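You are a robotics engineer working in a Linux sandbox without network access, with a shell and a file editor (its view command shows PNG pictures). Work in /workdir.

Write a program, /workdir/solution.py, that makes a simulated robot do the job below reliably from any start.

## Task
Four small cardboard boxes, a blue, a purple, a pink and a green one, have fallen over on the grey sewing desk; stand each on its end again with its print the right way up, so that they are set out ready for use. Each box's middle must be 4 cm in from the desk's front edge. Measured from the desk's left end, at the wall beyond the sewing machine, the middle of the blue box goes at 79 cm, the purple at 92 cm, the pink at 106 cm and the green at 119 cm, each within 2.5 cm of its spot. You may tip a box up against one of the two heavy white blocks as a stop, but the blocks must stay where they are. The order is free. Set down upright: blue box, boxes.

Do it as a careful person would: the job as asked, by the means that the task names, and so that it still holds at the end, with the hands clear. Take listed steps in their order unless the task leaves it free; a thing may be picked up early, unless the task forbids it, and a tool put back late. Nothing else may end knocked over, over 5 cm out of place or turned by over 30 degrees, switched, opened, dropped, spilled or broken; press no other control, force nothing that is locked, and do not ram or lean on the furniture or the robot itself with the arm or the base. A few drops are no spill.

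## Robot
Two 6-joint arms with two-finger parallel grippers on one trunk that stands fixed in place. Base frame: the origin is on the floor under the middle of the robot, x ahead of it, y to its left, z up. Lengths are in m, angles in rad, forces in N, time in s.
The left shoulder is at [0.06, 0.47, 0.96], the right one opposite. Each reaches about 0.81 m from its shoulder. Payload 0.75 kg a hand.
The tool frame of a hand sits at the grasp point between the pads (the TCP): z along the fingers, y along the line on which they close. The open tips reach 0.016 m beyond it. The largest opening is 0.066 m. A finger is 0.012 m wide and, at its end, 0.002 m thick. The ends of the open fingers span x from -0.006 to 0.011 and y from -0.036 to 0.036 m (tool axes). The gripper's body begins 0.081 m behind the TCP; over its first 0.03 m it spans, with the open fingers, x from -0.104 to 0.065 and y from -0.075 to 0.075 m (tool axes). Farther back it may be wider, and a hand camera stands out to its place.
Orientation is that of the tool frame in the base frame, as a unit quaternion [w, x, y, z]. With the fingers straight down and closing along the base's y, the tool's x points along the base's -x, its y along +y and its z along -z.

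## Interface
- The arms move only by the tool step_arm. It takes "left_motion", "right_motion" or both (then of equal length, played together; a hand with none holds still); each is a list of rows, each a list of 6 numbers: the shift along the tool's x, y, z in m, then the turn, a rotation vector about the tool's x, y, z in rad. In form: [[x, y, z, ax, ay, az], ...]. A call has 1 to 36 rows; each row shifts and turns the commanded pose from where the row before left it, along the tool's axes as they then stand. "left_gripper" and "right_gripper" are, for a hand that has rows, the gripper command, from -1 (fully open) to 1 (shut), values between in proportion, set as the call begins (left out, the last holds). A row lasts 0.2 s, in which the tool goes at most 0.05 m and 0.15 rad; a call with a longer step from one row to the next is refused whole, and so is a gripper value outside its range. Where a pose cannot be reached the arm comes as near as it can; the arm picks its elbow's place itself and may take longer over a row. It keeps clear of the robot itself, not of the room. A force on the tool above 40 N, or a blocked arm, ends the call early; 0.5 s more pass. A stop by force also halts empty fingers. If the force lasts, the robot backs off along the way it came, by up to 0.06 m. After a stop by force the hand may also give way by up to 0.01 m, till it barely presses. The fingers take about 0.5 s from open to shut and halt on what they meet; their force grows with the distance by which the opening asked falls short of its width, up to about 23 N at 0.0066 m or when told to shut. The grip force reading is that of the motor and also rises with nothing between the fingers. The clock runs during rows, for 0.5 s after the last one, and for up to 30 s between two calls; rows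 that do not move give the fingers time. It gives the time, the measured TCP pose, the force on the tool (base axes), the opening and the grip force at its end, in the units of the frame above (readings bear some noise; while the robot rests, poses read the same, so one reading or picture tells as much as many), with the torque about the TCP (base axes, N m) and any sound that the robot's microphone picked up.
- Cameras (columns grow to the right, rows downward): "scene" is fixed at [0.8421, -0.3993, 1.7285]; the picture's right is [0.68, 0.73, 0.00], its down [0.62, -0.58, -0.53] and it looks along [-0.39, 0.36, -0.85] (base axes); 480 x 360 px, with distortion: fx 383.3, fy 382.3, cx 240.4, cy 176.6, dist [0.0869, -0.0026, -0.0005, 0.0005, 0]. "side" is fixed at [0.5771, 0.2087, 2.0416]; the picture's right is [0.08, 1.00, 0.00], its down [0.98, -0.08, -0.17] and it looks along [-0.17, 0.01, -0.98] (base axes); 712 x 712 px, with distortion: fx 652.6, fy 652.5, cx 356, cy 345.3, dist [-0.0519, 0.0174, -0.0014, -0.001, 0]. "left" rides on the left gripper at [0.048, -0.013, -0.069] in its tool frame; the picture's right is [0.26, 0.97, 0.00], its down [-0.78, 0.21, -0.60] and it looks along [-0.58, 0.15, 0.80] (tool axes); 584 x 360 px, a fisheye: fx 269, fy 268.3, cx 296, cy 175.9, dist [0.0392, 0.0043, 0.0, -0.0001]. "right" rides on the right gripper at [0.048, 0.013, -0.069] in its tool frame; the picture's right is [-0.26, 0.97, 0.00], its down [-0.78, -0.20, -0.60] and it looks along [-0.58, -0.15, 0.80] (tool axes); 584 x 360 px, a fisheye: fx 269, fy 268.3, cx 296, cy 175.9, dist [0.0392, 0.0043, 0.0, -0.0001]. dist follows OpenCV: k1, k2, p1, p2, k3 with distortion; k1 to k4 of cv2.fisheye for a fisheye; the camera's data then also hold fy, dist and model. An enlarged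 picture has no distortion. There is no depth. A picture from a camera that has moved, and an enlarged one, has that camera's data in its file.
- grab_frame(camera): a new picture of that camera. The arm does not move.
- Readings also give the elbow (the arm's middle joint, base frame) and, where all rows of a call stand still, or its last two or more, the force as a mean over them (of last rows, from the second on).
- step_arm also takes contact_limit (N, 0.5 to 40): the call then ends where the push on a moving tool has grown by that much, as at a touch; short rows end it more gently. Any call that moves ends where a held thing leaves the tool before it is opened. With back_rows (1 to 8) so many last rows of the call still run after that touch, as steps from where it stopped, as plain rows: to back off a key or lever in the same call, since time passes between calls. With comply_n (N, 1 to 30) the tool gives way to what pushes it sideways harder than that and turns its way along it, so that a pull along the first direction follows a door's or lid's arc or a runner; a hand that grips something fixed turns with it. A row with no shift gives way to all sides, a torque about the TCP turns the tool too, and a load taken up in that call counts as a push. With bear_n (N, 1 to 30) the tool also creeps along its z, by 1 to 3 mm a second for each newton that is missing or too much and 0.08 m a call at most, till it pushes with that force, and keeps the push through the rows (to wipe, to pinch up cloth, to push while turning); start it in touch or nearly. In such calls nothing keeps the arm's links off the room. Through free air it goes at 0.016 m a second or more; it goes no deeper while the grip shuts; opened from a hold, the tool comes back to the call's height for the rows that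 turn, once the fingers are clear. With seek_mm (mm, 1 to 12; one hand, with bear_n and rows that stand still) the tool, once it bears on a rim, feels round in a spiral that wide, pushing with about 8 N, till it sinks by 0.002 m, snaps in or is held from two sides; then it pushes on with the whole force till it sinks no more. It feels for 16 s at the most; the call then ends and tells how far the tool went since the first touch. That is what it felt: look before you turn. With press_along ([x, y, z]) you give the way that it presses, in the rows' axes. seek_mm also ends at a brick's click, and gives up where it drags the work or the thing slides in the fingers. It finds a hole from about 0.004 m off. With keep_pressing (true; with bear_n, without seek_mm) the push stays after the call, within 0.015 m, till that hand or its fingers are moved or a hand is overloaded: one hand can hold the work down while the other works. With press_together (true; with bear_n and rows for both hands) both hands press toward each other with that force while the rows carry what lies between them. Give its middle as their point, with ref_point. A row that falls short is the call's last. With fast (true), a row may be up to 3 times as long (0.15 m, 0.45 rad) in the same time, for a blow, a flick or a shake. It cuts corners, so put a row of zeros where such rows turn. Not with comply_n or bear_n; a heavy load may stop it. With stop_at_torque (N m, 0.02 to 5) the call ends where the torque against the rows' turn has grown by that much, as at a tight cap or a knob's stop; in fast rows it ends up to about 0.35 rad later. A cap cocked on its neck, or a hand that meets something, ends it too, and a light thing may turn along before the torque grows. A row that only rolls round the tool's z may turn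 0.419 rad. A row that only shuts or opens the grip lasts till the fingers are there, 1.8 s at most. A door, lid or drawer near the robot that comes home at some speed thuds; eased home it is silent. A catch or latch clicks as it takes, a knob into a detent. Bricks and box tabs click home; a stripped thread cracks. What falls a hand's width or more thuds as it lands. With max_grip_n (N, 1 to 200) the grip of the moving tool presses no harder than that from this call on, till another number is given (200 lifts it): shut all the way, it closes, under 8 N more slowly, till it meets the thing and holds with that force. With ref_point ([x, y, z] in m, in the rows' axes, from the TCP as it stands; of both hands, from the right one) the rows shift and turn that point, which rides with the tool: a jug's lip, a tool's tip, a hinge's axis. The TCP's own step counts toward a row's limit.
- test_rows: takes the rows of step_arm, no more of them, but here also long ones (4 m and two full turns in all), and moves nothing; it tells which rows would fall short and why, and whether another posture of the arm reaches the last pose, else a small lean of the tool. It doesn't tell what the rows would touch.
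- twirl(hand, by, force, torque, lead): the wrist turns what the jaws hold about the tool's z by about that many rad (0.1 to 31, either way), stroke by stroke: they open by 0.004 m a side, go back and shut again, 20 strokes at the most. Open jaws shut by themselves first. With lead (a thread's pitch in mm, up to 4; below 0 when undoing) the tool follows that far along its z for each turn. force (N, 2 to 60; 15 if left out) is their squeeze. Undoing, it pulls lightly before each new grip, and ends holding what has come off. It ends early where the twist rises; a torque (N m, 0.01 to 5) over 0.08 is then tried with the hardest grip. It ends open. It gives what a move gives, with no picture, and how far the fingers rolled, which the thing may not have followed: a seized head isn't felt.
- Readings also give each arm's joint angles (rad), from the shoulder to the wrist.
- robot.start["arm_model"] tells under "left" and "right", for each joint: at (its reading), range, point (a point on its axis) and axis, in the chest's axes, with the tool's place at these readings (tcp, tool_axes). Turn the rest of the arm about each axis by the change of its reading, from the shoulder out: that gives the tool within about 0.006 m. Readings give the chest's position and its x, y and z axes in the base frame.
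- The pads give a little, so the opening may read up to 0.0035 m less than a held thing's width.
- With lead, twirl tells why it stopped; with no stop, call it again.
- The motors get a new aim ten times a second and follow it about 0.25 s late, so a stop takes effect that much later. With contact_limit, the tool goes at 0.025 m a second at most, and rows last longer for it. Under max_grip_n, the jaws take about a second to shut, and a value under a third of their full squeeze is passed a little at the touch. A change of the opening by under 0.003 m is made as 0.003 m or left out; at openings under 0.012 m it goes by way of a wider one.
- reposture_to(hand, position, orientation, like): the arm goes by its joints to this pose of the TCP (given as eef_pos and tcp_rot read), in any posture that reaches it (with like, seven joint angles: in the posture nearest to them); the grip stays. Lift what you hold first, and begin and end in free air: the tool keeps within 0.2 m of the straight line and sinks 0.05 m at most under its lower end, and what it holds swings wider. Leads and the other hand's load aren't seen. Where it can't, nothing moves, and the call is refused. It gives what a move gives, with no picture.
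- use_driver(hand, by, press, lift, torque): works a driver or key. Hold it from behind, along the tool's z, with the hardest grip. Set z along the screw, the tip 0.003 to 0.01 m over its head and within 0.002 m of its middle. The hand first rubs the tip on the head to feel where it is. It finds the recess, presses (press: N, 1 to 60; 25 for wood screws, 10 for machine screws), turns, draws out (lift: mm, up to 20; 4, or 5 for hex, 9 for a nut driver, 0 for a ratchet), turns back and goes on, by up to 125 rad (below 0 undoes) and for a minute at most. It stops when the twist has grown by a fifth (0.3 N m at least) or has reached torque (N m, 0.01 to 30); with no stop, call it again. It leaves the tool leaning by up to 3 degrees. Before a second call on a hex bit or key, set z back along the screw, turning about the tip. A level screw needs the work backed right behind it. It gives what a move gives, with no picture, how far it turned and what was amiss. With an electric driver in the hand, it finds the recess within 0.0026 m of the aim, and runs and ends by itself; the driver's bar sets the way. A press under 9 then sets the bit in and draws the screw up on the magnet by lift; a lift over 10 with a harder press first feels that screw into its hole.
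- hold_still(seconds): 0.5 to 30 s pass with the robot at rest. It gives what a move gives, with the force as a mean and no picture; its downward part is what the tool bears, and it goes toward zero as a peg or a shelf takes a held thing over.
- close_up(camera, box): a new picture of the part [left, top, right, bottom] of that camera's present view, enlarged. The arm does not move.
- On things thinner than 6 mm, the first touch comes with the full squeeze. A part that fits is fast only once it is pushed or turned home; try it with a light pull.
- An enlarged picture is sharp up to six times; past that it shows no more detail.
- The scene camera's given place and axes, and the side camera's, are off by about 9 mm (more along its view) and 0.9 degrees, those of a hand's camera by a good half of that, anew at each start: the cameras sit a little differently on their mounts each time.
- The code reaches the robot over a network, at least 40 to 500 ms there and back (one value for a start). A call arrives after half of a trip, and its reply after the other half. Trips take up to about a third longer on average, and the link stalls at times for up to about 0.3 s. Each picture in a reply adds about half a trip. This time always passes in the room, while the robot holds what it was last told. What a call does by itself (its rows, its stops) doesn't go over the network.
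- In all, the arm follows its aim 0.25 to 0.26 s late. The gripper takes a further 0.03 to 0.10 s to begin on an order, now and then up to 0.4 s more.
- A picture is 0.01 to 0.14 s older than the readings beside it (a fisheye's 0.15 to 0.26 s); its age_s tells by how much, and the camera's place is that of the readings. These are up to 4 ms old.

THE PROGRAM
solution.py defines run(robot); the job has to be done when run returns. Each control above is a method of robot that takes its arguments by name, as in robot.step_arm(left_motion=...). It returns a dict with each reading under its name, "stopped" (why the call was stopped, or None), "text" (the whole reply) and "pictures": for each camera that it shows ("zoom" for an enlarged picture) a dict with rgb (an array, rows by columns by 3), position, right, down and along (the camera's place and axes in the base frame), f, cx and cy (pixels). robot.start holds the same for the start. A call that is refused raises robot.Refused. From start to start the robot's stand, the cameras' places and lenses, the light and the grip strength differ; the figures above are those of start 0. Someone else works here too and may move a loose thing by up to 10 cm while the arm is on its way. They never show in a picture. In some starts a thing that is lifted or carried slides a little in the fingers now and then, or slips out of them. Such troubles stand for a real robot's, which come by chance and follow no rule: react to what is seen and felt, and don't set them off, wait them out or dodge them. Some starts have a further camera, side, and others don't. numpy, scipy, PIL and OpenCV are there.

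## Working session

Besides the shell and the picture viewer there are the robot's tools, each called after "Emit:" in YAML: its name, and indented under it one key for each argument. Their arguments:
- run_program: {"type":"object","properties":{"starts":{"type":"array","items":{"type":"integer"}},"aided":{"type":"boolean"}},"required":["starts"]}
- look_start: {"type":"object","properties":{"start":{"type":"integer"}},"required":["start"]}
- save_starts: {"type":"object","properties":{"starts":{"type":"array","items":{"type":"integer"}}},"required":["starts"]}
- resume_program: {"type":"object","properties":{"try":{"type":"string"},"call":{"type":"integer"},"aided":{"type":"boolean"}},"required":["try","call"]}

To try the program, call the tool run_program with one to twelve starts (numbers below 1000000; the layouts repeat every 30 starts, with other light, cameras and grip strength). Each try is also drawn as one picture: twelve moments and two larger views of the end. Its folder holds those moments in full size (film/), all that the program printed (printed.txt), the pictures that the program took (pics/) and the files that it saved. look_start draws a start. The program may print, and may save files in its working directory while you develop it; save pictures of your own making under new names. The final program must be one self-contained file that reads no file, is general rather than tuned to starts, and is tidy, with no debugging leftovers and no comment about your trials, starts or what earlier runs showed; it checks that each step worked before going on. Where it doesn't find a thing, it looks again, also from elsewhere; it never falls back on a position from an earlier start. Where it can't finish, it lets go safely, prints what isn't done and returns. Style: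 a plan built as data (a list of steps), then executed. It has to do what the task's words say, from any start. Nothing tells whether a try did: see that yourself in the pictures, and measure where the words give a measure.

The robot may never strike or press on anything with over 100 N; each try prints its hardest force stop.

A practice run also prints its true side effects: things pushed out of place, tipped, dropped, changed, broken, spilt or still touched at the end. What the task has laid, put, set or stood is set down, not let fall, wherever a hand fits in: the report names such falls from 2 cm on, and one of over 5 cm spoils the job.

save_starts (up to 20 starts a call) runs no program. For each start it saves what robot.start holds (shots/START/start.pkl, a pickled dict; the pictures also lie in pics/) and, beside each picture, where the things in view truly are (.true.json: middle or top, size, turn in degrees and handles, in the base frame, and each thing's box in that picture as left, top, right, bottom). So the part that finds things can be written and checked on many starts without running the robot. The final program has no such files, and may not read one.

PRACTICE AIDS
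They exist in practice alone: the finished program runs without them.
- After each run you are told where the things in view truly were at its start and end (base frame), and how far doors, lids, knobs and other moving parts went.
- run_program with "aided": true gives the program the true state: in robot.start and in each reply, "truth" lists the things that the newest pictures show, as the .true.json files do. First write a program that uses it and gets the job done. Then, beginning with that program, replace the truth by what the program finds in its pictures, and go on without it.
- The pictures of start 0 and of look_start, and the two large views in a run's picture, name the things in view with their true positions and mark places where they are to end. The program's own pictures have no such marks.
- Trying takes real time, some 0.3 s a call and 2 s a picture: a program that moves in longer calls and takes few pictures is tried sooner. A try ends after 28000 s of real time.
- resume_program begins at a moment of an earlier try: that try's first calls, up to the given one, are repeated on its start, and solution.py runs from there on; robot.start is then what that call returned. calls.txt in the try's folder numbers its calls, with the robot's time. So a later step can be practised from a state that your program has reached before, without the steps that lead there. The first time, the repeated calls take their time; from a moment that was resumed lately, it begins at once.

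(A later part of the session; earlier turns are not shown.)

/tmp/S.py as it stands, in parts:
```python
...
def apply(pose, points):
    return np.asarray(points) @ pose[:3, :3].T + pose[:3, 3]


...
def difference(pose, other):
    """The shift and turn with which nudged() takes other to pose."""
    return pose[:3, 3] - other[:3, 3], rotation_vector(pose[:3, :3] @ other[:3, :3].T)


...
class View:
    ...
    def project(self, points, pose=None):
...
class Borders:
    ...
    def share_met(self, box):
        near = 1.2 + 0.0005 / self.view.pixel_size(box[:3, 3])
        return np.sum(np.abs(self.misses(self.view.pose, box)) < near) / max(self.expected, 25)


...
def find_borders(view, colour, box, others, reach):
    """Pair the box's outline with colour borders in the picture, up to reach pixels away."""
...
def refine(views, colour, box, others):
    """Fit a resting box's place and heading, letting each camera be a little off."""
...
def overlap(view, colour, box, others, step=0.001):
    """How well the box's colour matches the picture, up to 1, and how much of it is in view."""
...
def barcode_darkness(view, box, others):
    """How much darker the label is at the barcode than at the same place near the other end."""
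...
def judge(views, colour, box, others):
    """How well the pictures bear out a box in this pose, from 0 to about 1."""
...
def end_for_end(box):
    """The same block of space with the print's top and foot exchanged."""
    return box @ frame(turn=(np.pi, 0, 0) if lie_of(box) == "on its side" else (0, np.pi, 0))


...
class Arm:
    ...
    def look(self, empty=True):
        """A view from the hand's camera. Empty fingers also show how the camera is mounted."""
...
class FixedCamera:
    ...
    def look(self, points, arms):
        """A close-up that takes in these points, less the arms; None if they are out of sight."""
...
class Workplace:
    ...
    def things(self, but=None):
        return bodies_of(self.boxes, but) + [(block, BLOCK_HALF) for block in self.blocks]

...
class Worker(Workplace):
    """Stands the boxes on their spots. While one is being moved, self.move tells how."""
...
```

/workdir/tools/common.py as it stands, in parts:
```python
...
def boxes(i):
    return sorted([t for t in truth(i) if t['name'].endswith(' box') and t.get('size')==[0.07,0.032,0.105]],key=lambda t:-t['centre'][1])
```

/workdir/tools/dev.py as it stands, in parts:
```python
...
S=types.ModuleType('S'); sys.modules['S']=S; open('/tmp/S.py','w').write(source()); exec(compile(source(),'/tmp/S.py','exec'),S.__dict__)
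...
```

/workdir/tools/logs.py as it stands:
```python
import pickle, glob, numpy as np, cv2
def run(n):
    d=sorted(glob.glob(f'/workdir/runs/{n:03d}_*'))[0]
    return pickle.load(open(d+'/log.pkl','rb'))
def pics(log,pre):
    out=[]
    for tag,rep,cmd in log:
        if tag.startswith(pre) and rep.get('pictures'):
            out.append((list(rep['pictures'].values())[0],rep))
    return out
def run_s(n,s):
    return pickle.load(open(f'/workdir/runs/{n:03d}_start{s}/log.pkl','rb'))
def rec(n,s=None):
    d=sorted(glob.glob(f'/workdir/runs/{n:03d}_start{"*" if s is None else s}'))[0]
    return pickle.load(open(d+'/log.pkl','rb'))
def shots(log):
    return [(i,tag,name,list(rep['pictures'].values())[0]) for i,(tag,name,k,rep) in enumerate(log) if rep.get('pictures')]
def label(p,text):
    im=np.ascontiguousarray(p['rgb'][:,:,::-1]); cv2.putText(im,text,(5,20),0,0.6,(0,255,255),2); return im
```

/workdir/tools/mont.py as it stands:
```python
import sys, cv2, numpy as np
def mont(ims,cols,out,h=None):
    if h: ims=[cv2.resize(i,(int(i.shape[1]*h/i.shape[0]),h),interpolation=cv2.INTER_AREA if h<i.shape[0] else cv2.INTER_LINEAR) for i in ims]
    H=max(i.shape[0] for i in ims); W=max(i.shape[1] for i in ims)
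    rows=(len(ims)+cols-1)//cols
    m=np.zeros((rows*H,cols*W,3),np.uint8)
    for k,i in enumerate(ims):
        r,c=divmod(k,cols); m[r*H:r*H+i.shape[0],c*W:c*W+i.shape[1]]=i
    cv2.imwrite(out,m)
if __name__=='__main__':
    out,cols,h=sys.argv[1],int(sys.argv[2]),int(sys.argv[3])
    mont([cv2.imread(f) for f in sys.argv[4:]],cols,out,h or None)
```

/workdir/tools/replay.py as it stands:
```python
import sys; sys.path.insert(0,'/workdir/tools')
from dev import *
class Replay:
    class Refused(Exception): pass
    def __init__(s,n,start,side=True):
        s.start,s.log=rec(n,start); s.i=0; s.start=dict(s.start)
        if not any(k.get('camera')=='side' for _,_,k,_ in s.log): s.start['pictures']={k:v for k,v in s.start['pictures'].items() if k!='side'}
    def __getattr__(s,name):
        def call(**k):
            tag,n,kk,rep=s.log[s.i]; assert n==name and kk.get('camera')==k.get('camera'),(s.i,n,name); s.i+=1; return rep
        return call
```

Emit:
run_program:
  starts: [24,32,33,34,35,36]
  aided: true

```text
start 24: the program ran to its end; ended at 456 s after 236 calls; force stops 0; side effects: none; picture: runs/021_start24/film.png
truly, at the start (base frame, m): fabric dye box middle [0.487, 0.126, 0.755], turned 92.0 degrees; desk front top [0.42, 0.18, 0.72], turned -90.0 degrees; fabric dye box middle [0.489, -0.13, 0.755], turned 88.0 degrees; fabric dye box middle [0.49, 0.07, 0.755], turned 159.0 degrees; colour sheets box middle [0.49, -0.07, 0.755], turned -167.0 degrees; salt block middle [0.59, 0.1, 0.75], turned -90.0 degrees; salt block middle [0.59, -0.1, 0.75], turned -90.0 degrees; clothes peg middle [0.585, 0.179, 0.725], turned -74.0 degrees; clothes peg jaw middle [0.594, 0.18, 0.725], turned to -0.0 degrees (shut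 0.0, open 18.0); clothes peg middle [0.615, 0.179, 0.725], turned -82.0 degrees; fabric-wrapped button blank middle [0.59, 0.28, 0.723], turned -90.0 degrees
truly, at the end (base frame, m): fabric dye box middle [0.331, 0.194, 0.772], turned 90.0 degrees; desk front top [0.42, 0.18, 0.72], turned -90.0 degrees; fabric dye box middle [0.332, -0.208, 0.772], turned -91.0 degrees; fabric dye box middle [0.328, 0.064, 0.772], turned 60.0 degrees; colour sheets box middle [0.332, -0.074, 0.772], turned -91.0 degrees
truly, parts that move: clothes peg jaw turns from 0 (shut) to 18 (open) degrees: -0 at the start, -0 to -0 on the way, -0 at the end; clothes peg jaw turns from 0 (shut) to 18 (open) degrees: -0 at the start, -0 to -0 on the way, -0 at the end; right sewing drawer slides from 0 (shut) to 360 (open) mm: 0 at the start, 0 to 0 on the way, 0 at the end; clothes peg jaw turns from 0 (shut) to 18 (open) degrees: -0 at the start, -0 to -0 on the way, -0 at the end; clothes peg jaw turns from 0 (shut) to 18 (open) degrees: -0 at the start, -0 to -0 on the way, -0 at the end; contact plate of the iron dock slides from 0 (shut) to 4 (open) mm: -0 at the start, -0 to -0 on the way, -0 at the end; stitch dial turns from 0 (shut) to 180 (open) degrees: 0 at the start, 0 to 0 on the way, 0 at the end; clutch dial turns from 0 (shut) to 90 (open) degrees: 0 at the start, 0 to 0 on the way, 0 at the end
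moved purple after 1 by 0.075
the purple box is not as it was; looking again
all four boxes stand on their spots

start 32: the program ran to its end; ended at 450 s after 235 calls; force stops 0; side effects: none; picture: runs/021_start32/film.png
truly, at the start (base frame, m): fabric dye box middle [0.487, 0.126, 0.755], turned 92.0 degrees; desk front top [0.42, 0.18, 0.72], turned -90.0 degrees; fabric dye box middle [0.489, -0.13, 0.755], turned 1.0 degrees; fabric dye box middle [0.49, 0.07, 0.755], turned 159.0 degrees; colour sheets box middle [0.49, -0.07, 0.755], turned -167.0 degrees; salt block middle [0.59, -0.1, 0.75], turned -90.0 degrees; salt block middle [0.59, 0.1, 0.75], turned -90.0 degrees
truly, at the end (base frame, m): fabric dye box middle [0.334, 0.196, 0.772], turned 90.0 degrees; desk front top [0.42, 0.18, 0.72], turned -90.0 degrees; fabric dye box middle [0.335, -0.205, 0.772], turned -90.0 degrees; fabric dye box middle [0.333, 0.064, 0.772], turned 91.0 degrees; colour sheets box middle [0.331, -0.074, 0.772], turned -90.0 degrees
truly, parts that move: clothes peg jaw turns from 0 (shut) to 18 (open) degrees: -0 at the start, -0 to -0 on the way, -0 at the end; right sewing drawer slides from 0 (shut) to 360 (open) mm: 0 at the start, 0 to 0 on the way, 0 at the end; clothes peg jaw turns from 0 (shut) to 18 (open) degrees: -0 at the start, -0 to -0 on the way, -0 at the end; clothes peg jaw turns from 0 (shut) to 18 (open) degrees: -0 at the start, -0 to -0 on the way, -0 at the end; contact plate of the iron dock slides from 0 (shut) to 4 (open) mm: -0 at the start, -0 to -0 on the way, -0 at the end; stitch dial turns from 0 (shut) to 180 (open) degrees: 0 at the start, 0 to 0 on the way, 0 at the end; clutch dial turns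 from 0 (shut) to 90 (open) degrees: 0 at the start, 0 to 0 on the way, 0 at the end; sewing machine switch turns from 0 (shut) to 50 (open) degrees: -0 at the start, -0 to -0 on the way, -0 at the end
moved blue after 0 by 0.069
the blue box is not as it was; looking again
all four boxes stand on their spots

start 33: the program ran to its end; ended at 389 s after 199 calls; force stops 0; side effects: none; picture: runs/021_start33/film.png
truly, at the start (base frame, m): fabric dye box middle [0.537, 0.176, 0.755], turned 92.0 degrees; desk front top [0.47, 0.23, 0.72], turned -90.0 degrees; fabric dye box middle [0.539, -0.08, 0.755], turned 1.0 degrees; fabric dye box middle [0.54, 0.12, 0.755], turned 159.0 degrees; colour sheets box middle [0.54, -0.02, 0.755], turned -167.0 degrees; salt block middle [0.64, 0.15, 0.75], turned -90.0 degrees; clothes peg middle [0.635, 0.229, 0.725], turned -74.0 degrees; clothes peg jaw middle [0.644, 0.23, 0.725], turned to -0.0 degrees (shut 0.0, open 18.0); fabric-wrapped button blank middle [0.64, 0.33, 0.723], turned -90.0 degrees
truly, at the end (base frame, m): fabric dye box middle [0.381, 0.248, 0.772], turned 91.0 degrees; desk front top [0.47, 0.23, 0.72], turned -90.0 degrees; fabric dye box middle [0.379, -0.15, 0.772], turned -89.0 degrees; fabric dye box middle [0.379, 0.117, 0.772], turned -89.0 degrees; colour sheets box middle [0.38, -0.02, 0.772], turned -90.0 degrees
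truly, parts that move: clothes peg jaw turns from 0 (shut) to 18 (open) degrees: -0 at the start, -0 to -0 on the way, -0 at the end; clothes peg jaw turns from 0 (shut) to 18 (open) degrees: -0 at the start, -0 to -0 on the way, -0 at the end; right sewing drawer slides from 0 (shut) to 360 (open) mm: 0 at the start, 0 to 0 on the way, 0 at the end; clothes peg jaw turns from 0 (shut) to 18 (open) degrees: -0 at the start, -0 to -0 on the way, -0 at the end; clothes peg jaw turns from 0 (shut) to 18 (open) degrees: -0 at the start, -0 to -0 on the way, -0 at the end; contact plate of the iron dock slides from 0 (shut) to 4 (open) mm: -0 at the start, -0 to -0 on the way, -0 at the end; top desk drawer slides from 0 (shut) to 400 (open) mm: 0 at the start, 0 to 0 on the way, 0 at the end; stitch dial turns from 0 (shut) to 180 (open) degrees: 0 at the start, 0 to 0 on the way, 0 at the end
moved blue after 0 by 0.069
all four boxes stand on their spots

start 34: the program ran to its end; ended at 531 s after 300 calls; force stops 0; side effects: none; picture: runs/021_start34/film.png
truly, at the start (base frame, m): fabric dye box middle [0.487, 0.176, 0.755], turned 92.0 degrees; desk front top [0.42, 0.23, 0.72], turned -90.0 degrees; fabric dye box middle [0.489, -0.08, 0.755], turned 88.0 degrees; fabric dye box middle [0.49, 0.12, 0.755], turned 159.0 degrees; colour sheets box middle [0.49, -0.02, 0.755], turned -167.0 degrees; salt block middle [0.59, 0.15, 0.75], turned -90.0 degrees; salt block middle [0.59, -0.05, 0.75], turned -90.0 degrees; clothes peg middle [0.585, 0.229, 0.725], turned -74.0 degrees; clothes peg jaw middle [0.594, 0.23, 0.725], turned to -0.0 degrees (shut 0.0, open 18.0)
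truly, at the end (base frame, m): fabric dye box middle [0.33, 0.251, 0.772], turned -90.0 degrees; desk front top [0.42, 0.23, 0.72], turned -90.0 degrees; fabric dye box middle [0.336, -0.147, 0.772], turned -90.0 degrees; fabric dye box middle [0.33, 0.118, 0.772], turned -90.0 degrees; colour sheets box middle [0.328, -0.017, 0.772], turned -90.0 degrees
truly, parts that move: clothes peg jaw turns from 0 (shut) to 18 (open) degrees: -0 at the start, -0 to -0 on the way, -0 at the end; clothes peg jaw turns from 0 (shut) to 18 (open) degrees: -0 at the start, -0 to -0 on the way, -0 at the end; right sewing drawer slides from 0 (shut) to 360 (open) mm: 0 at the start, 0 to 0 on the way, 0 at the end; clothes peg jaw turns from 0 (shut) to 18 (open) degrees: -0 at the start, -0 to -0 on the way, -0 at the end; clothes peg jaw turns from 0 (shut) to 18 (open) degrees: -0 at the start, -0 to -0 on the way, -0 at the end; contact plate of the iron dock slides from 0 (shut) to 4 (open) mm: -0 at the start, -0 to -0 on the way, -0 at the end; top desk drawer slides from 0 (shut) to 400 (open) mm: 0 at the start, 0 to 0 on the way, 0 at the end; stitch dial turns from 0 (shut) to 180 (open) degrees: 0 at the start, 0 to 0 on the way, 0 at the end
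moved pink after 3 by 0.051
the pink box is not as it was; looking again
all four boxes stand on their spots

start 35: the program ran to its end; ended at 413 s after 230 calls; force stops 0; side effects: none; picture: runs/021_start35/film.png
truly, at the start (base frame, m): fabric dye box middle [0.487, 0.126, 0.755], turned 92.0 degrees; desk front top [0.42, 0.18, 0.72], turned -90.0 degrees; fabric dye box middle [0.489, -0.13, 0.755], turned 88.0 degrees; fabric dye box middle [0.49, 0.07, 0.755], turned 159.0 degrees; colour sheets box middle [0.49, -0.07, 0.755], turned -167.0 degrees; salt block middle [0.59, 0.1, 0.75], turned -90.0 degrees; salt block middle [0.59, -0.1, 0.75], turned -90.0 degrees; clothes peg middle [0.585, 0.179, 0.725], turned -74.0 degrees; clothes peg jaw middle [0.594, 0.18, 0.725], turned to -0.0 degrees (shut 0.0, open 18.0); clothes peg middle [0.615, 0.179, 0.725], turned -82.0 degrees
truly, at the end (base frame, m): fabric dye box middle [0.331, 0.196, 0.772], turned 90.0 degrees; desk front top [0.42, 0.18, 0.72], turned -90.0 degrees; fabric dye box middle [0.332, -0.205, 0.772], turned -90.0 degrees; fabric dye box middle [0.331, 0.066, 0.772], turned 89.0 degrees; colour sheets box middle [0.331, -0.072, 0.772], turned -91.0 degrees
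truly, parts that move: clothes peg jaw turns from 0 (shut) to 18 (open) degrees: -0 at the start, -0 to -0 on the way, -0 at the end; clothes peg jaw turns from 0 (shut) to 18 (open) degrees: -0 at the start, -0 to -0 on the way, -0 at the end; right sewing drawer slides from 0 (shut) to 360 (open) mm: 0 at the start, 0 to 0 on the way, 0 at the end; clothes peg jaw turns from 0 (shut) to 18 (open) degrees: -0 at the start, -0 to -0 on the way, -0 at the end; clothes peg jaw turns from 0 (shut) to 18 (open) degrees: -0 at the start, -0 to -0 on the way, -0 at the end; contact plate of the iron dock slides from 0 (shut) to 4 (open) mm: -0 at the start, -0 to -0 on the way, -0 at the end; stitch dial turns from 0 (shut) to 180 (open) degrees: 0 at the start, 0 to 0 on the way, 0 at the end; clutch dial turns from 0 (shut) to 90 (open) degrees: 0 at the start, 0 to 0 on the way, 0 at the end
moved green after 2 by 0.063
the green box is not as it was; looking again
all four boxes stand on their spots

start 36: the program ran to its end; ended at 416 s after 230 calls; force stops 0; side effects: none; picture: runs/021_start36/film.png
truly, at the start (base frame, m): fabric dye box middle [0.537, 0.176, 0.755], turned 92.0 degrees; desk front top [0.47, 0.23, 0.72], turned -90.0 degrees; fabric dye box middle [0.539, -0.08, 0.755], turned 88.0 degrees; fabric dye box middle [0.54, 0.12, 0.755], turned 159.0 degrees; colour sheets box middle [0.54, -0.02, 0.755], turned -167.0 degrees
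truly, at the end (base frame, m): fabric dye box middle [0.377, 0.246, 0.772], turned 89.0 degrees; desk front top [0.47, 0.23, 0.72], turned -90.0 degrees; fabric dye box middle [0.38, -0.154, 0.772], turned -91.0 degrees; fabric dye box middle [0.38, 0.119, 0.772], turned -91.0 degrees; colour sheets box middle [0.378, -0.023, 0.772], turned -91.0 degrees
truly, parts that move: clothes peg jaw turns from 0 (shut) to 18 (open) degrees: -0 at the start, -0 to -0 on the way, -0 at the end; right sewing drawer slides from 0 (shut) to 360 (open) mm: 0 at the start, 0 to 0 on the way, 0 at the end; clothes peg jaw turns from 0 (shut) to 18 (open) degrees: -0 at the start, -0 to -0 on the way, -0 at the end; clothes peg jaw turns from 0 (shut) to 18 (open) degrees: -0 at the start, -0 to -0 on the way, -0 at the end; contact plate of the iron dock slides from 0 (shut) to 4 (open) mm: -0 at the start, -0 to -0 on the way, -0 at the end; stitch dial turns from 0 (shut) to 180 (open) degrees: 0 at the start, 0 to 0 on the way, 0 at the end; clutch dial turns from 0 (shut) to 90 (open) degrees: 0 at the start, 0 to 0 on the way, 0 at the end; sewing machine handwheel turns from 0 (shut) to 360 (open) degrees: -0 at the start, -0 to -0 on the way, -0 at the end
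moved pink after 3 by 0.052
the pink box is not as it was; looking again
all four boxes stand on their spots
```

```bash
cd /workdir && python3 tools/brief.py 21 | cut -c1-190; for s in 24 32 33 34 35 36; do awk '/desk_border/{printf "%s", $0} /measure_front_edge/{print $0; exit}' runs/021_start$s/notes.txt | sed -E 's/\[[0-9]+\] desk_border//g; s/cpu [0-9.]+//g; s/ +/ /g'; done
```

```text
24 map [-9.  2. -3.] lv -3 edge -8 end -5 [-10  -9  -4   3] 0.017 off 6 6 4 8  |  3.01l30->-60/13 0.94l-30->-30/23 0.79l-31->-31/1 1.95l60->-30/23 3.41l-50->40/23 1.94r40->-50/13 0.70r41->-4
      [17] register left ['blue', 'purple']
      [106] fit_held purple 0.89 moved [19.9  0.  -5.9] -0.7 open 0.0313 F 9.0 err [-8.9  3.5 -7.2] yaw -82.0 tilt 90 mine 90 hand [ 0.8  1.5 -0.8] low -5
      [129] best_of purple 0.12 hover purple
      [129] TROUBLE in confirm the purple box is not as it was
      [129] TROUBLE in hover the purple box is not as it was
      [132] best_of purple 0.11 survey 
      [132] best_of pink 0.76 survey 
      [183] fit_held green 0.89 moved [15.2  0.  -5.2] -0.5 open 0.0316 F 10.0 err [-7.3  3.3 -4.1] yaw 88.0 tilt 90 mine 89 hand [-2.8 -0.2 -1.1] low -2
      [203] best_of pink 0.75 survey 
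      [228] fit_held pink 0.94 moved [2.  0.  4.1] 0.9 open 0.031 F 9.4 err [-7.3  1.9 -3.8] yaw -91.0 tilt 1 mine 1 hand [ 2.4  2.  -0.3] low 9
32 map [-3. -0. -2.] lv -2 edge -1 end -4 [-3 -5 -7  1] 0.014 off 6 7 4 7  |  2.10l10->10/18 3.71l30->-60/18 0.76l40->-50/23 1.86l70->-20/23 1.97r40->-50/13 1.72r70->-20/23
      [90] best_of blue 0.32 hover blue
      [90] TROUBLE in confirm the blue box is not as it was
      [90] TROUBLE in hover the blue box is not as it was
      [93] best_of blue 0.20 survey 
      [121] fit_held blue 0.94 moved [0.7 0.  6.6] 0.7 open 0.0312 F 7.9 err [-1.5 -0.4 -3.7] yaw 91.0 tilt 2 mine 1 hand [-0.1 -0.1 -0.5] low 7
      [132] best_of purple 0.74 hover purple
      [198] best_of pink 0.66 survey 
      [205] best_of pink 0.66 hover pink
      [208] best_of pink 0.64 reach_for pink
33 map [-4. -3. -2.] lv -2 edge -6 end -6 [-5 -5  0  7] 0.014 off 2 3 0 1  |  2.03l10->10/23 2.77l30->-60/13 1.45l60->-30/23 2.06r40->-50/13 2.24r60->-30/13
      [57] TROUBLE in confirm the blue box is not as it was
      [57] TROUBLE in hover the blue box is not as it was
      [126] best_of purple 0.72 survey 
      [161] best_of purple 0.69 survey 
      [197] best_of green 0.77 survey 
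      [197] best_of purple 0.70 survey 
34 map [-2. -6. -3.] lv -3 edge -3 end -3 [2 3 3 4] 0.017 off 1 2 4 7  |  4.70l30->-60/13 2.73l0->0/23 0.78l50->-40/23 1.11l60->-30/23 1.98r40->-50/13 0.81r-20->-20/23 1.96r70->-20/23 None 1
      [228] best_of pink 0.34 hover pink
      [228] TROUBLE in confirm the pink box is not as it was
      [228] TROUBLE in hover the pink box is not as it was
      [231] best_of pink 0.29 survey 
35 map [-3.  1. -1.] lv -1 edge -2 end -1 [-2 -3 -7  6] 0.012 off 4 4 2 5  |  3.46l30->-60/13 1.70l70->-20/23 1.36r10->10/18 2.00r40->-50/13 0.86r40->-50/23 1.71r70->-20/23
      [93] best_of purple 0.76 hover purple
      [159] best_of green 0.00 hover green
      [159] TROUBLE in confirm the green box is not as it was
      [159] TROUBLE in hover the green box is not as it was
      [162] best_of green 0.09 survey 
      [200] best_of pink 0.76 hover pink
36 map [-5.  6. -4.] lv -4 edge -6 end 1 [-5 -6 -4 -3] 0.018 off 5 1 4 4  |  3.24l30->-60/18 1.32l60->-30/23 2.05r40->-50/13 1.83r-40->-40/23 2.40r60->-30/13 2.89r70->-20/18
      [192] best_of pink 0.01 hover pink
      [192] TROUBLE in confirm the pink box is not as it was
      [192] TROUBLE in hover the pink box is not as it was
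      [195] best_of pink 0.17 survey 
 [0.07 0.049 0. ] [0.017 0.052 0. ] [0.044 0.052 0.01 ] [ 0.011 0.039 -0.05 ] [0.025 0.046 0. ] [0.053 0.045 0.01 ] [41] measure_front_edge 0.2820 -0.013 
 [0.076 0.042 0. ] [0.02 0.041 0.02 ] [ 0.049 0.041 -0.01 ] [ 0.009 -0.086 0.05 ] [ 0.015 0.04 -0.05 ] [ 0.051 0.041 -0.01 ] [41] measure_front_edge 0.2890 0.000 
 [0.027 0.004 0.05 ] [ 0.035 -0.007 0. ] [ 0.051 -0.007 -0.01 ] [ 0.074 -0.006 0. ] [ 0.04 -0.002 -0.03 ] [ 0.064 -0.001 -0.01 ] [40] measure_front_edge 0.3345 0.013 
 [0.071 0.039 0. ] [ 0.02 0.043 -0.01 ] [ 0.048 0.044 -0.01 ] [0.025 0.111 0.05 ] [ 0.024 0.042 -0.03 ] [0.055 0.042 0. ] [41] measure_front_edge 0.2875 -0.003 
 [0.073 0.042 0. ] [ 0.025 0.041 -0.01 ] [ 0.051 0.04 -0.01 ] [ 0.008 -0.09 0.05 ] [ 0.018 0.042 -0.05 ] [0.051 0.042 0. ] [41] measure_front_edge 0.2885 0.003 
 [ 0.065 -0.004 0.01 ] [ 0.037 -0.002 0.02 ] [ 0.053 0.001 -0.03 ] [ 0.05 -0.008 0.01 ] [ 0.046 -0.007 -0.01 ] [ 0.065 -0.006 0.01 ] [40] measure_front_edge 0.3345 -0.013 
```

```bash
cd /workdir; grep -E "^\[(4[6-9]|5[0-9]|6[0-6])\]" -A0 runs/021_start33/notes.txt | cut -c1-150 | head -30; grep -A4 "^\[50\] survey\|^\[49\] survey\|^\[51\] survey" runs/021_start33/notes.txt; python3 - <<'E'
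import sys; sys.path.insert(0,'/workdir/tools')
from dev import *
ims=[]
for s,calls in ((32,(197,198,205,208)),(33,(54,57,161,197))):
    st,log=rec(21,s)
    for i,tag,name,p in shots(log):
        if i+1 in calls or (i in calls and s==32 and i==198): ims.append(label(p,f'{s}:{i}'))
mont(ims[:8],3,'/workdir/view/m.png',300)
E
```

```text
[46] move left [0.4045     0.8079     0.86790198] miss [ 1.9 -2.  -2. ] [-0.3  0.1 -0.1] F [0.6, 2.3, 5.6] cpu 0.0
[47] desk_border [ 0.018  0.004 -0.01 ] cpu 0.0
[48] move left [0.4045     0.8379     0.86790198] miss [-1.3 -1.2 -0.9] [-0.2  0.2  0.3] F [2.5, 1.7, 6.7] cpu 0.0
[49] desk_border [ 0.014  0.009 -0.04 ] cpu 0.0
[50] move left [0.4045     0.8779     0.86790198] miss [ 1.  -0.2 -0.4] [ 0.1 -0.1  0.2] F [2.3, 3.0, 5.5] cpu 0.0
[51] desk_border [ 0.017  0.016 -0.02 ] cpu 0.0
[51] measure_left_end 1.0344 cpu 0.5
[53] move left [0.17 0.22 1.05] miss [-0.5  0.7  1.5] [-0.2 -0.7 -0.2] F [7.2, -11.6, 2.9] cpu 0.0
[54] best_of blue 0.95 survey  cpu 0.1
[54] best_of purple 0.94 survey  cpu 0.1
[54] best_of pink 0.94 survey  cpu 0.1
[54] best_of green 0.89 survey  cpu 0.1
[54] find_blocks [array([ 0.636, -0.058]), array([0.637, 0.14 ])] cpu 0.2
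[54] survey 
--
[54] best_move 2.03 left lean 10->10/23 to [0.465, 0.181, -0.046, -1.571, 0.0] lift 0.015 cpu 0.8
[56] move left [0.49950652 0.17123748 0.86472145] miss [2.4 2.  3. ] [-0.3 -0.   0.1] F [1.1, -1.1, 5.4] cpu 0.0
[57] best_of blue 0.79 hover blue cpu 0.1
[57] TROUBLE in confirm the blue box is not as it was
[57] TROUBLE in hover the blue box is not as it was
[58] move left [0.49950652 0.17123748 0.91472145] miss [1.9 0.1 2. ] [-0.3 -0.4  0.1] F [1.6, -1.2, -8.6] cpu 0.0
[58] let_go  cpu 0.0
[59] move left [0.17 0.22 1.05] miss [0.2 0.8 0.7] [ 0.1 -0.2 -0.1] F [6.9, -11.9, 3.9] cpu 0.0
[59] MOVED blue after 0 by 0.069 [ 0.465  0.181 -0.046 -1.571  0.   ]
[59] best_move 2.77 left lean 30->-60/13 to [0.378, 0.244, 1.571, 0.0, 0.0] lift 0.015 cpu 3.6
[59] choose_move  cpu 3.6
[61] move left [0.47084692 0.17061618 0.87119456] miss [ 0.6 -0.4 -1.7] [ 0.1 -0.1 -0.2] F [2.0, -1.5, 5.8] cpu 0.0
[62] best_of blue 0.82 hover blue cpu 0.1
[62] confirm blue err [-3.6 -3.9 -2.1] yaw 92.0 tilt 90 cpu 0.1
[63] move left [0.48276797 0.17106203 0.82807408] miss [ 0.9 -0.4  0.3] [-0.3 -0.  -0. ] F [-10.4, 8.7, 4.6] cpu 0.0
```

View /workdir/view/m.png

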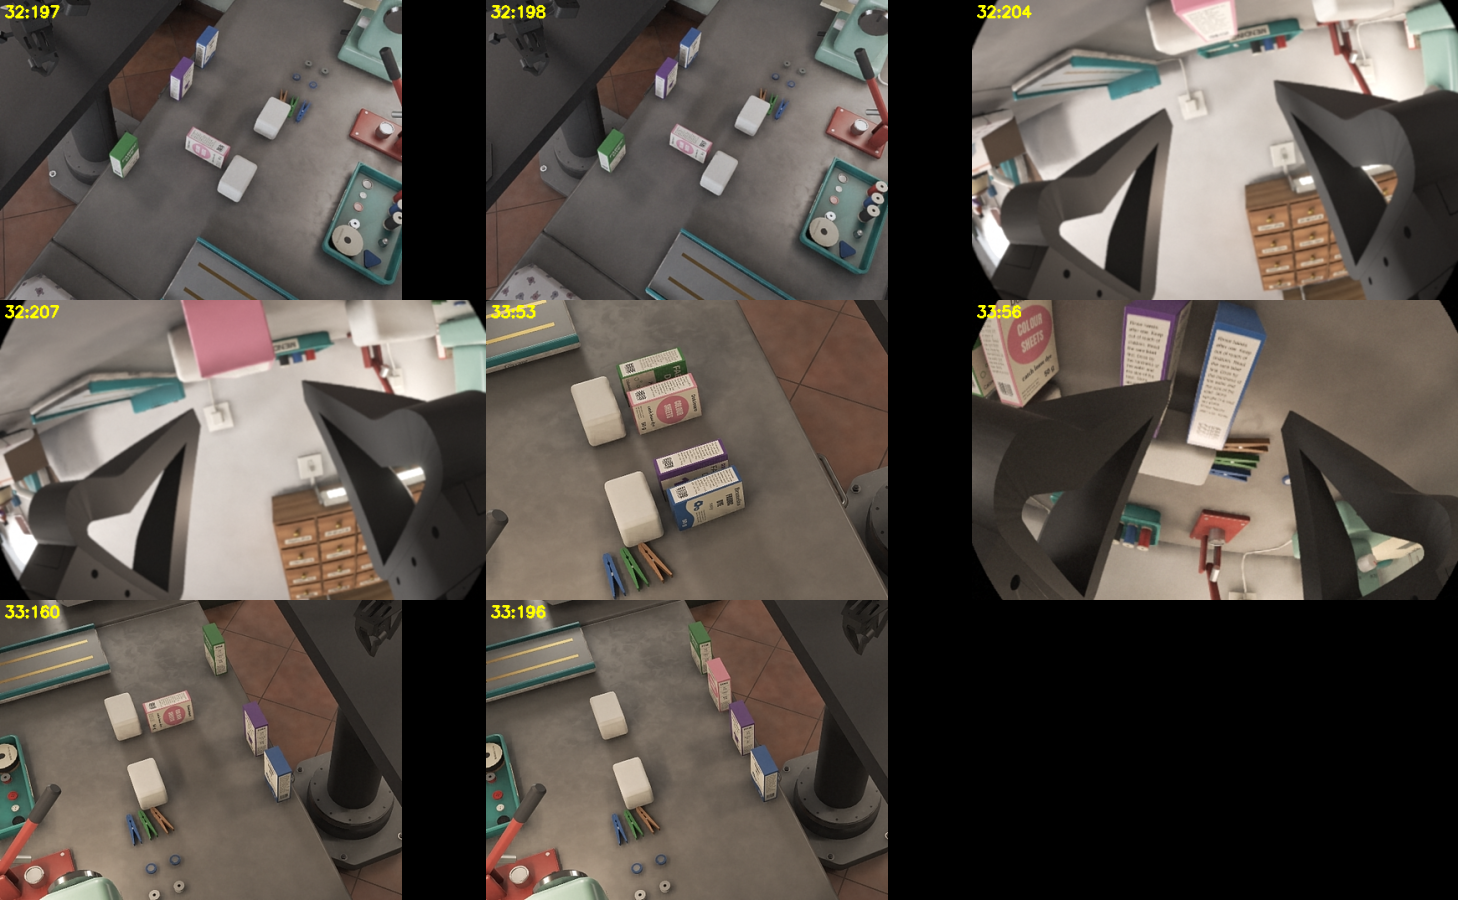

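```bash
cd /workdir && cat src/b_print.py | sed -n 1,89p; cat > /tmp/e.py <<'E'
import sys; sys.path.insert(0,'/workdir/tools')
from replay import *
r=Replay(21,33); w=S.Worker(r)
for s in S.PREPARATION: getattr(w,s)()
a=w.arms[0]; a.reply=r.log[55][3]; r.i=56; v=a.look(); c='blue'; known=w.boxes[c]; oth=w.things(c)
ims=[]
for g in (known,S.end_for_end(known)):
    b=S.refine([v],c,g,oth); d=S.difference(b,g)
    print(S.judge([v],c,b,oth),S.overlap(v,c,b,oth),S.find_borders(v,c,b,oth,3).share_met(b),S.barcode_darkness(v,b,oth),d)
    im=cv2.resize(np.clip(v.rgb[:,:,::-1]*1.4,0,255).astype(np.uint8),None,fx=3,fy=3); B=S.find_borders(v,c,b,oth,3)
    for u in v.project(S.apply(b,B.points)): cv2.circle(im,tuple(np.int32((u+.5)*3)),2,(0,255,255),-1)
    ims.append(im[:620,650:1150])
cv2.imwrite('/workdir/view/m.png',np.hstack(ims))
E
OMP_NUM_THREADS=1 python3 /tmp/e.py
```

```text
# ---------------------------------------------------------------- what the boxes look like

def oblong(left, top, right, bottom):
    return [(left, top), (right, top), (right, bottom), (left, bottom)]


def oval(x, y, rx, ry):
    return [(x + rx * np.cos(a), y + ry * np.sin(a)) for a in np.arange(24) * np.pi / 12]


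# Hue in degrees and strength of each box's colour against the grey desk.
INKS = {"blue": (218, 0.48), "purple": (266, 0.33), "pink": (346, 0.22), "green": (124, 0.33)}

# The coloured shapes on the white wide faces, in mm from the print's top left corner.
WIDE_PRINT = {
    "blue": [[(0, 84), (8, 87.5), (17, 88), (26, 86.5), (35, 83), (44, 79.5), (52, 78.5),
              (61, 80.5), (70, 84), (70, 105), (0, 105)], oval(17.5, 69, 6.5, 6.5)],
    "purple": [oblong(0, 0, 12.6, 105),
               [(22, 68), (30, 62.5), (38, 66), (46, 62.5), (55, 68), (52, 73), (47.5, 71),
                (47.5, 86), (29, 86), (29, 71), (25, 73)]],
    "pink": [oval(35, 45, 32, 26.3)],
    "green": [oblong(0, 0, 70, 52.5)],
}
# The ends and narrow faces are coloured; a narrow face has a white label, barcode at the foot.
LABEL = oblong(2.6, 5.2, 29.4, 99.8)
BARCODE = (8, 80, 24, 90)
DOTS_PER_MM = 4


@lru_cache(maxsize=None)
def wrapper(colour):
    """A wide and a narrow face side by side, 1 where they are coloured and 0 where white."""
    def painted(width, shapes):
        face = np.zeros((105 * DOTS_PER_MM, width * DOTS_PER_MM), np.uint8)
        for shape in shapes:
            cv2.fillPoly(face, [np.int32(np.round(np.array(shape) * DOTS_PER_MM))], 1)
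        return face
    return np.hstack([painted(70, WIDE_PRINT[colour]), 1 - painted(32, [LABEL])])


def ink_at(colour, points, axis):
    """Whether the box is coloured at these points of its own frame, on faces across axis."""
    x, y, z = np.moveaxis(points * 1000, -1, 0)
    across = np.where(axis == 1, np.clip(35 - np.sign(y) * x, 0, 69.9), np.clip(86 + y, 70, 101.9))
    down = np.clip(52.5 - z, 0, 104.9)
    dots = wrapper(colour)[np.int32(down * DOTS_PER_MM), np.int32(across * DOTS_PER_MM)]
    return np.where(axis == 2, 1.0, dots)


def on_narrow_face(spots, side):
    across, down = np.transpose(spots) / 1000
    return np.column_stack([np.full_like(down, side * BOX_HALF[0]), across - BOX_HALF[1],
                            BOX_HALF[2] - down])


def on_wide_face(spots, side):
    across, down = np.transpose(spots) / 1000
    return np.column_stack([side * (BOX_HALF[0] - across), np.full_like(down, side * BOX_HALF[1]),
                            BOX_HALF[2] - down])


@lru_cache(maxsize=None)
def outline(colour):
    """Points along the print's borders and the box's edges, their directions, which are print."""
    loops = [place(shape, side) for side in (-1, 1) for place, shapes in
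             ((on_narrow_face, [LABEL]), (on_wide_face, WIDE_PRINT[colour])) for shape in shapes]
    lines = [(a, b) for loop in loops for a, b in zip(loop, np.roll(loop, -1, axis=0))
             if np.isclose(np.abs(a + b) / 2, BOX_HALF).sum() < 2]
    ends = corners(np.eye(4))
    lines += [(a, b) for a in ends for b in ends if (b > a).sum() == 1 and (b >= a).all()]
    points, directions = [], []
    for a, b in lines:
        count = max(1, int(np.linalg.norm(b - a) / 0.003))
        points += [a + (b - a) * (k + 0.5) / count for k in range(count)]
        directions += [unit(b - a)] * count
    points = np.array(points)
    return points, np.array(directions), np.isclose(np.abs(points), BOX_HALF).sum(axis=1) == 1


def cast(origin, rays, pose, half=BOX_HALF):
    """Where rays meet a cuboid: distance (inf for a miss), point in its frame, face's axis."""
    start, way = apply(inverse(pose), origin), rays @ pose[:3, :3] + 1e-12
    near, far = (-np.sign(way) * half - start) / way, (np.sign(way) * half - start) / way
    distance = near.max(axis=-1)
    met = (distance < far.min(axis=-1)) & (distance > 0)
    point = np.clip(start + way * distance[..., None], -half, half)
    return np.where(met, distance, np.inf), point, near.argmax(axis=-1)

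0.7902207446731181 (np.float32(0.9515665), np.float64(0.7486059479553904)) 0.7948717948717948 -0.1208757 (array([0.001, 0.   , 0.   ]), array([ 0.   , -0.   ,  0.001]))
0.8919421075964871 (np.float32(0.9495462), np.float64(0.7486854314877822)) 0.8942307692307693 0.11848331 (array([0.001, 0.   , 0.   ]), array([-0., -0.,  0.]))
```

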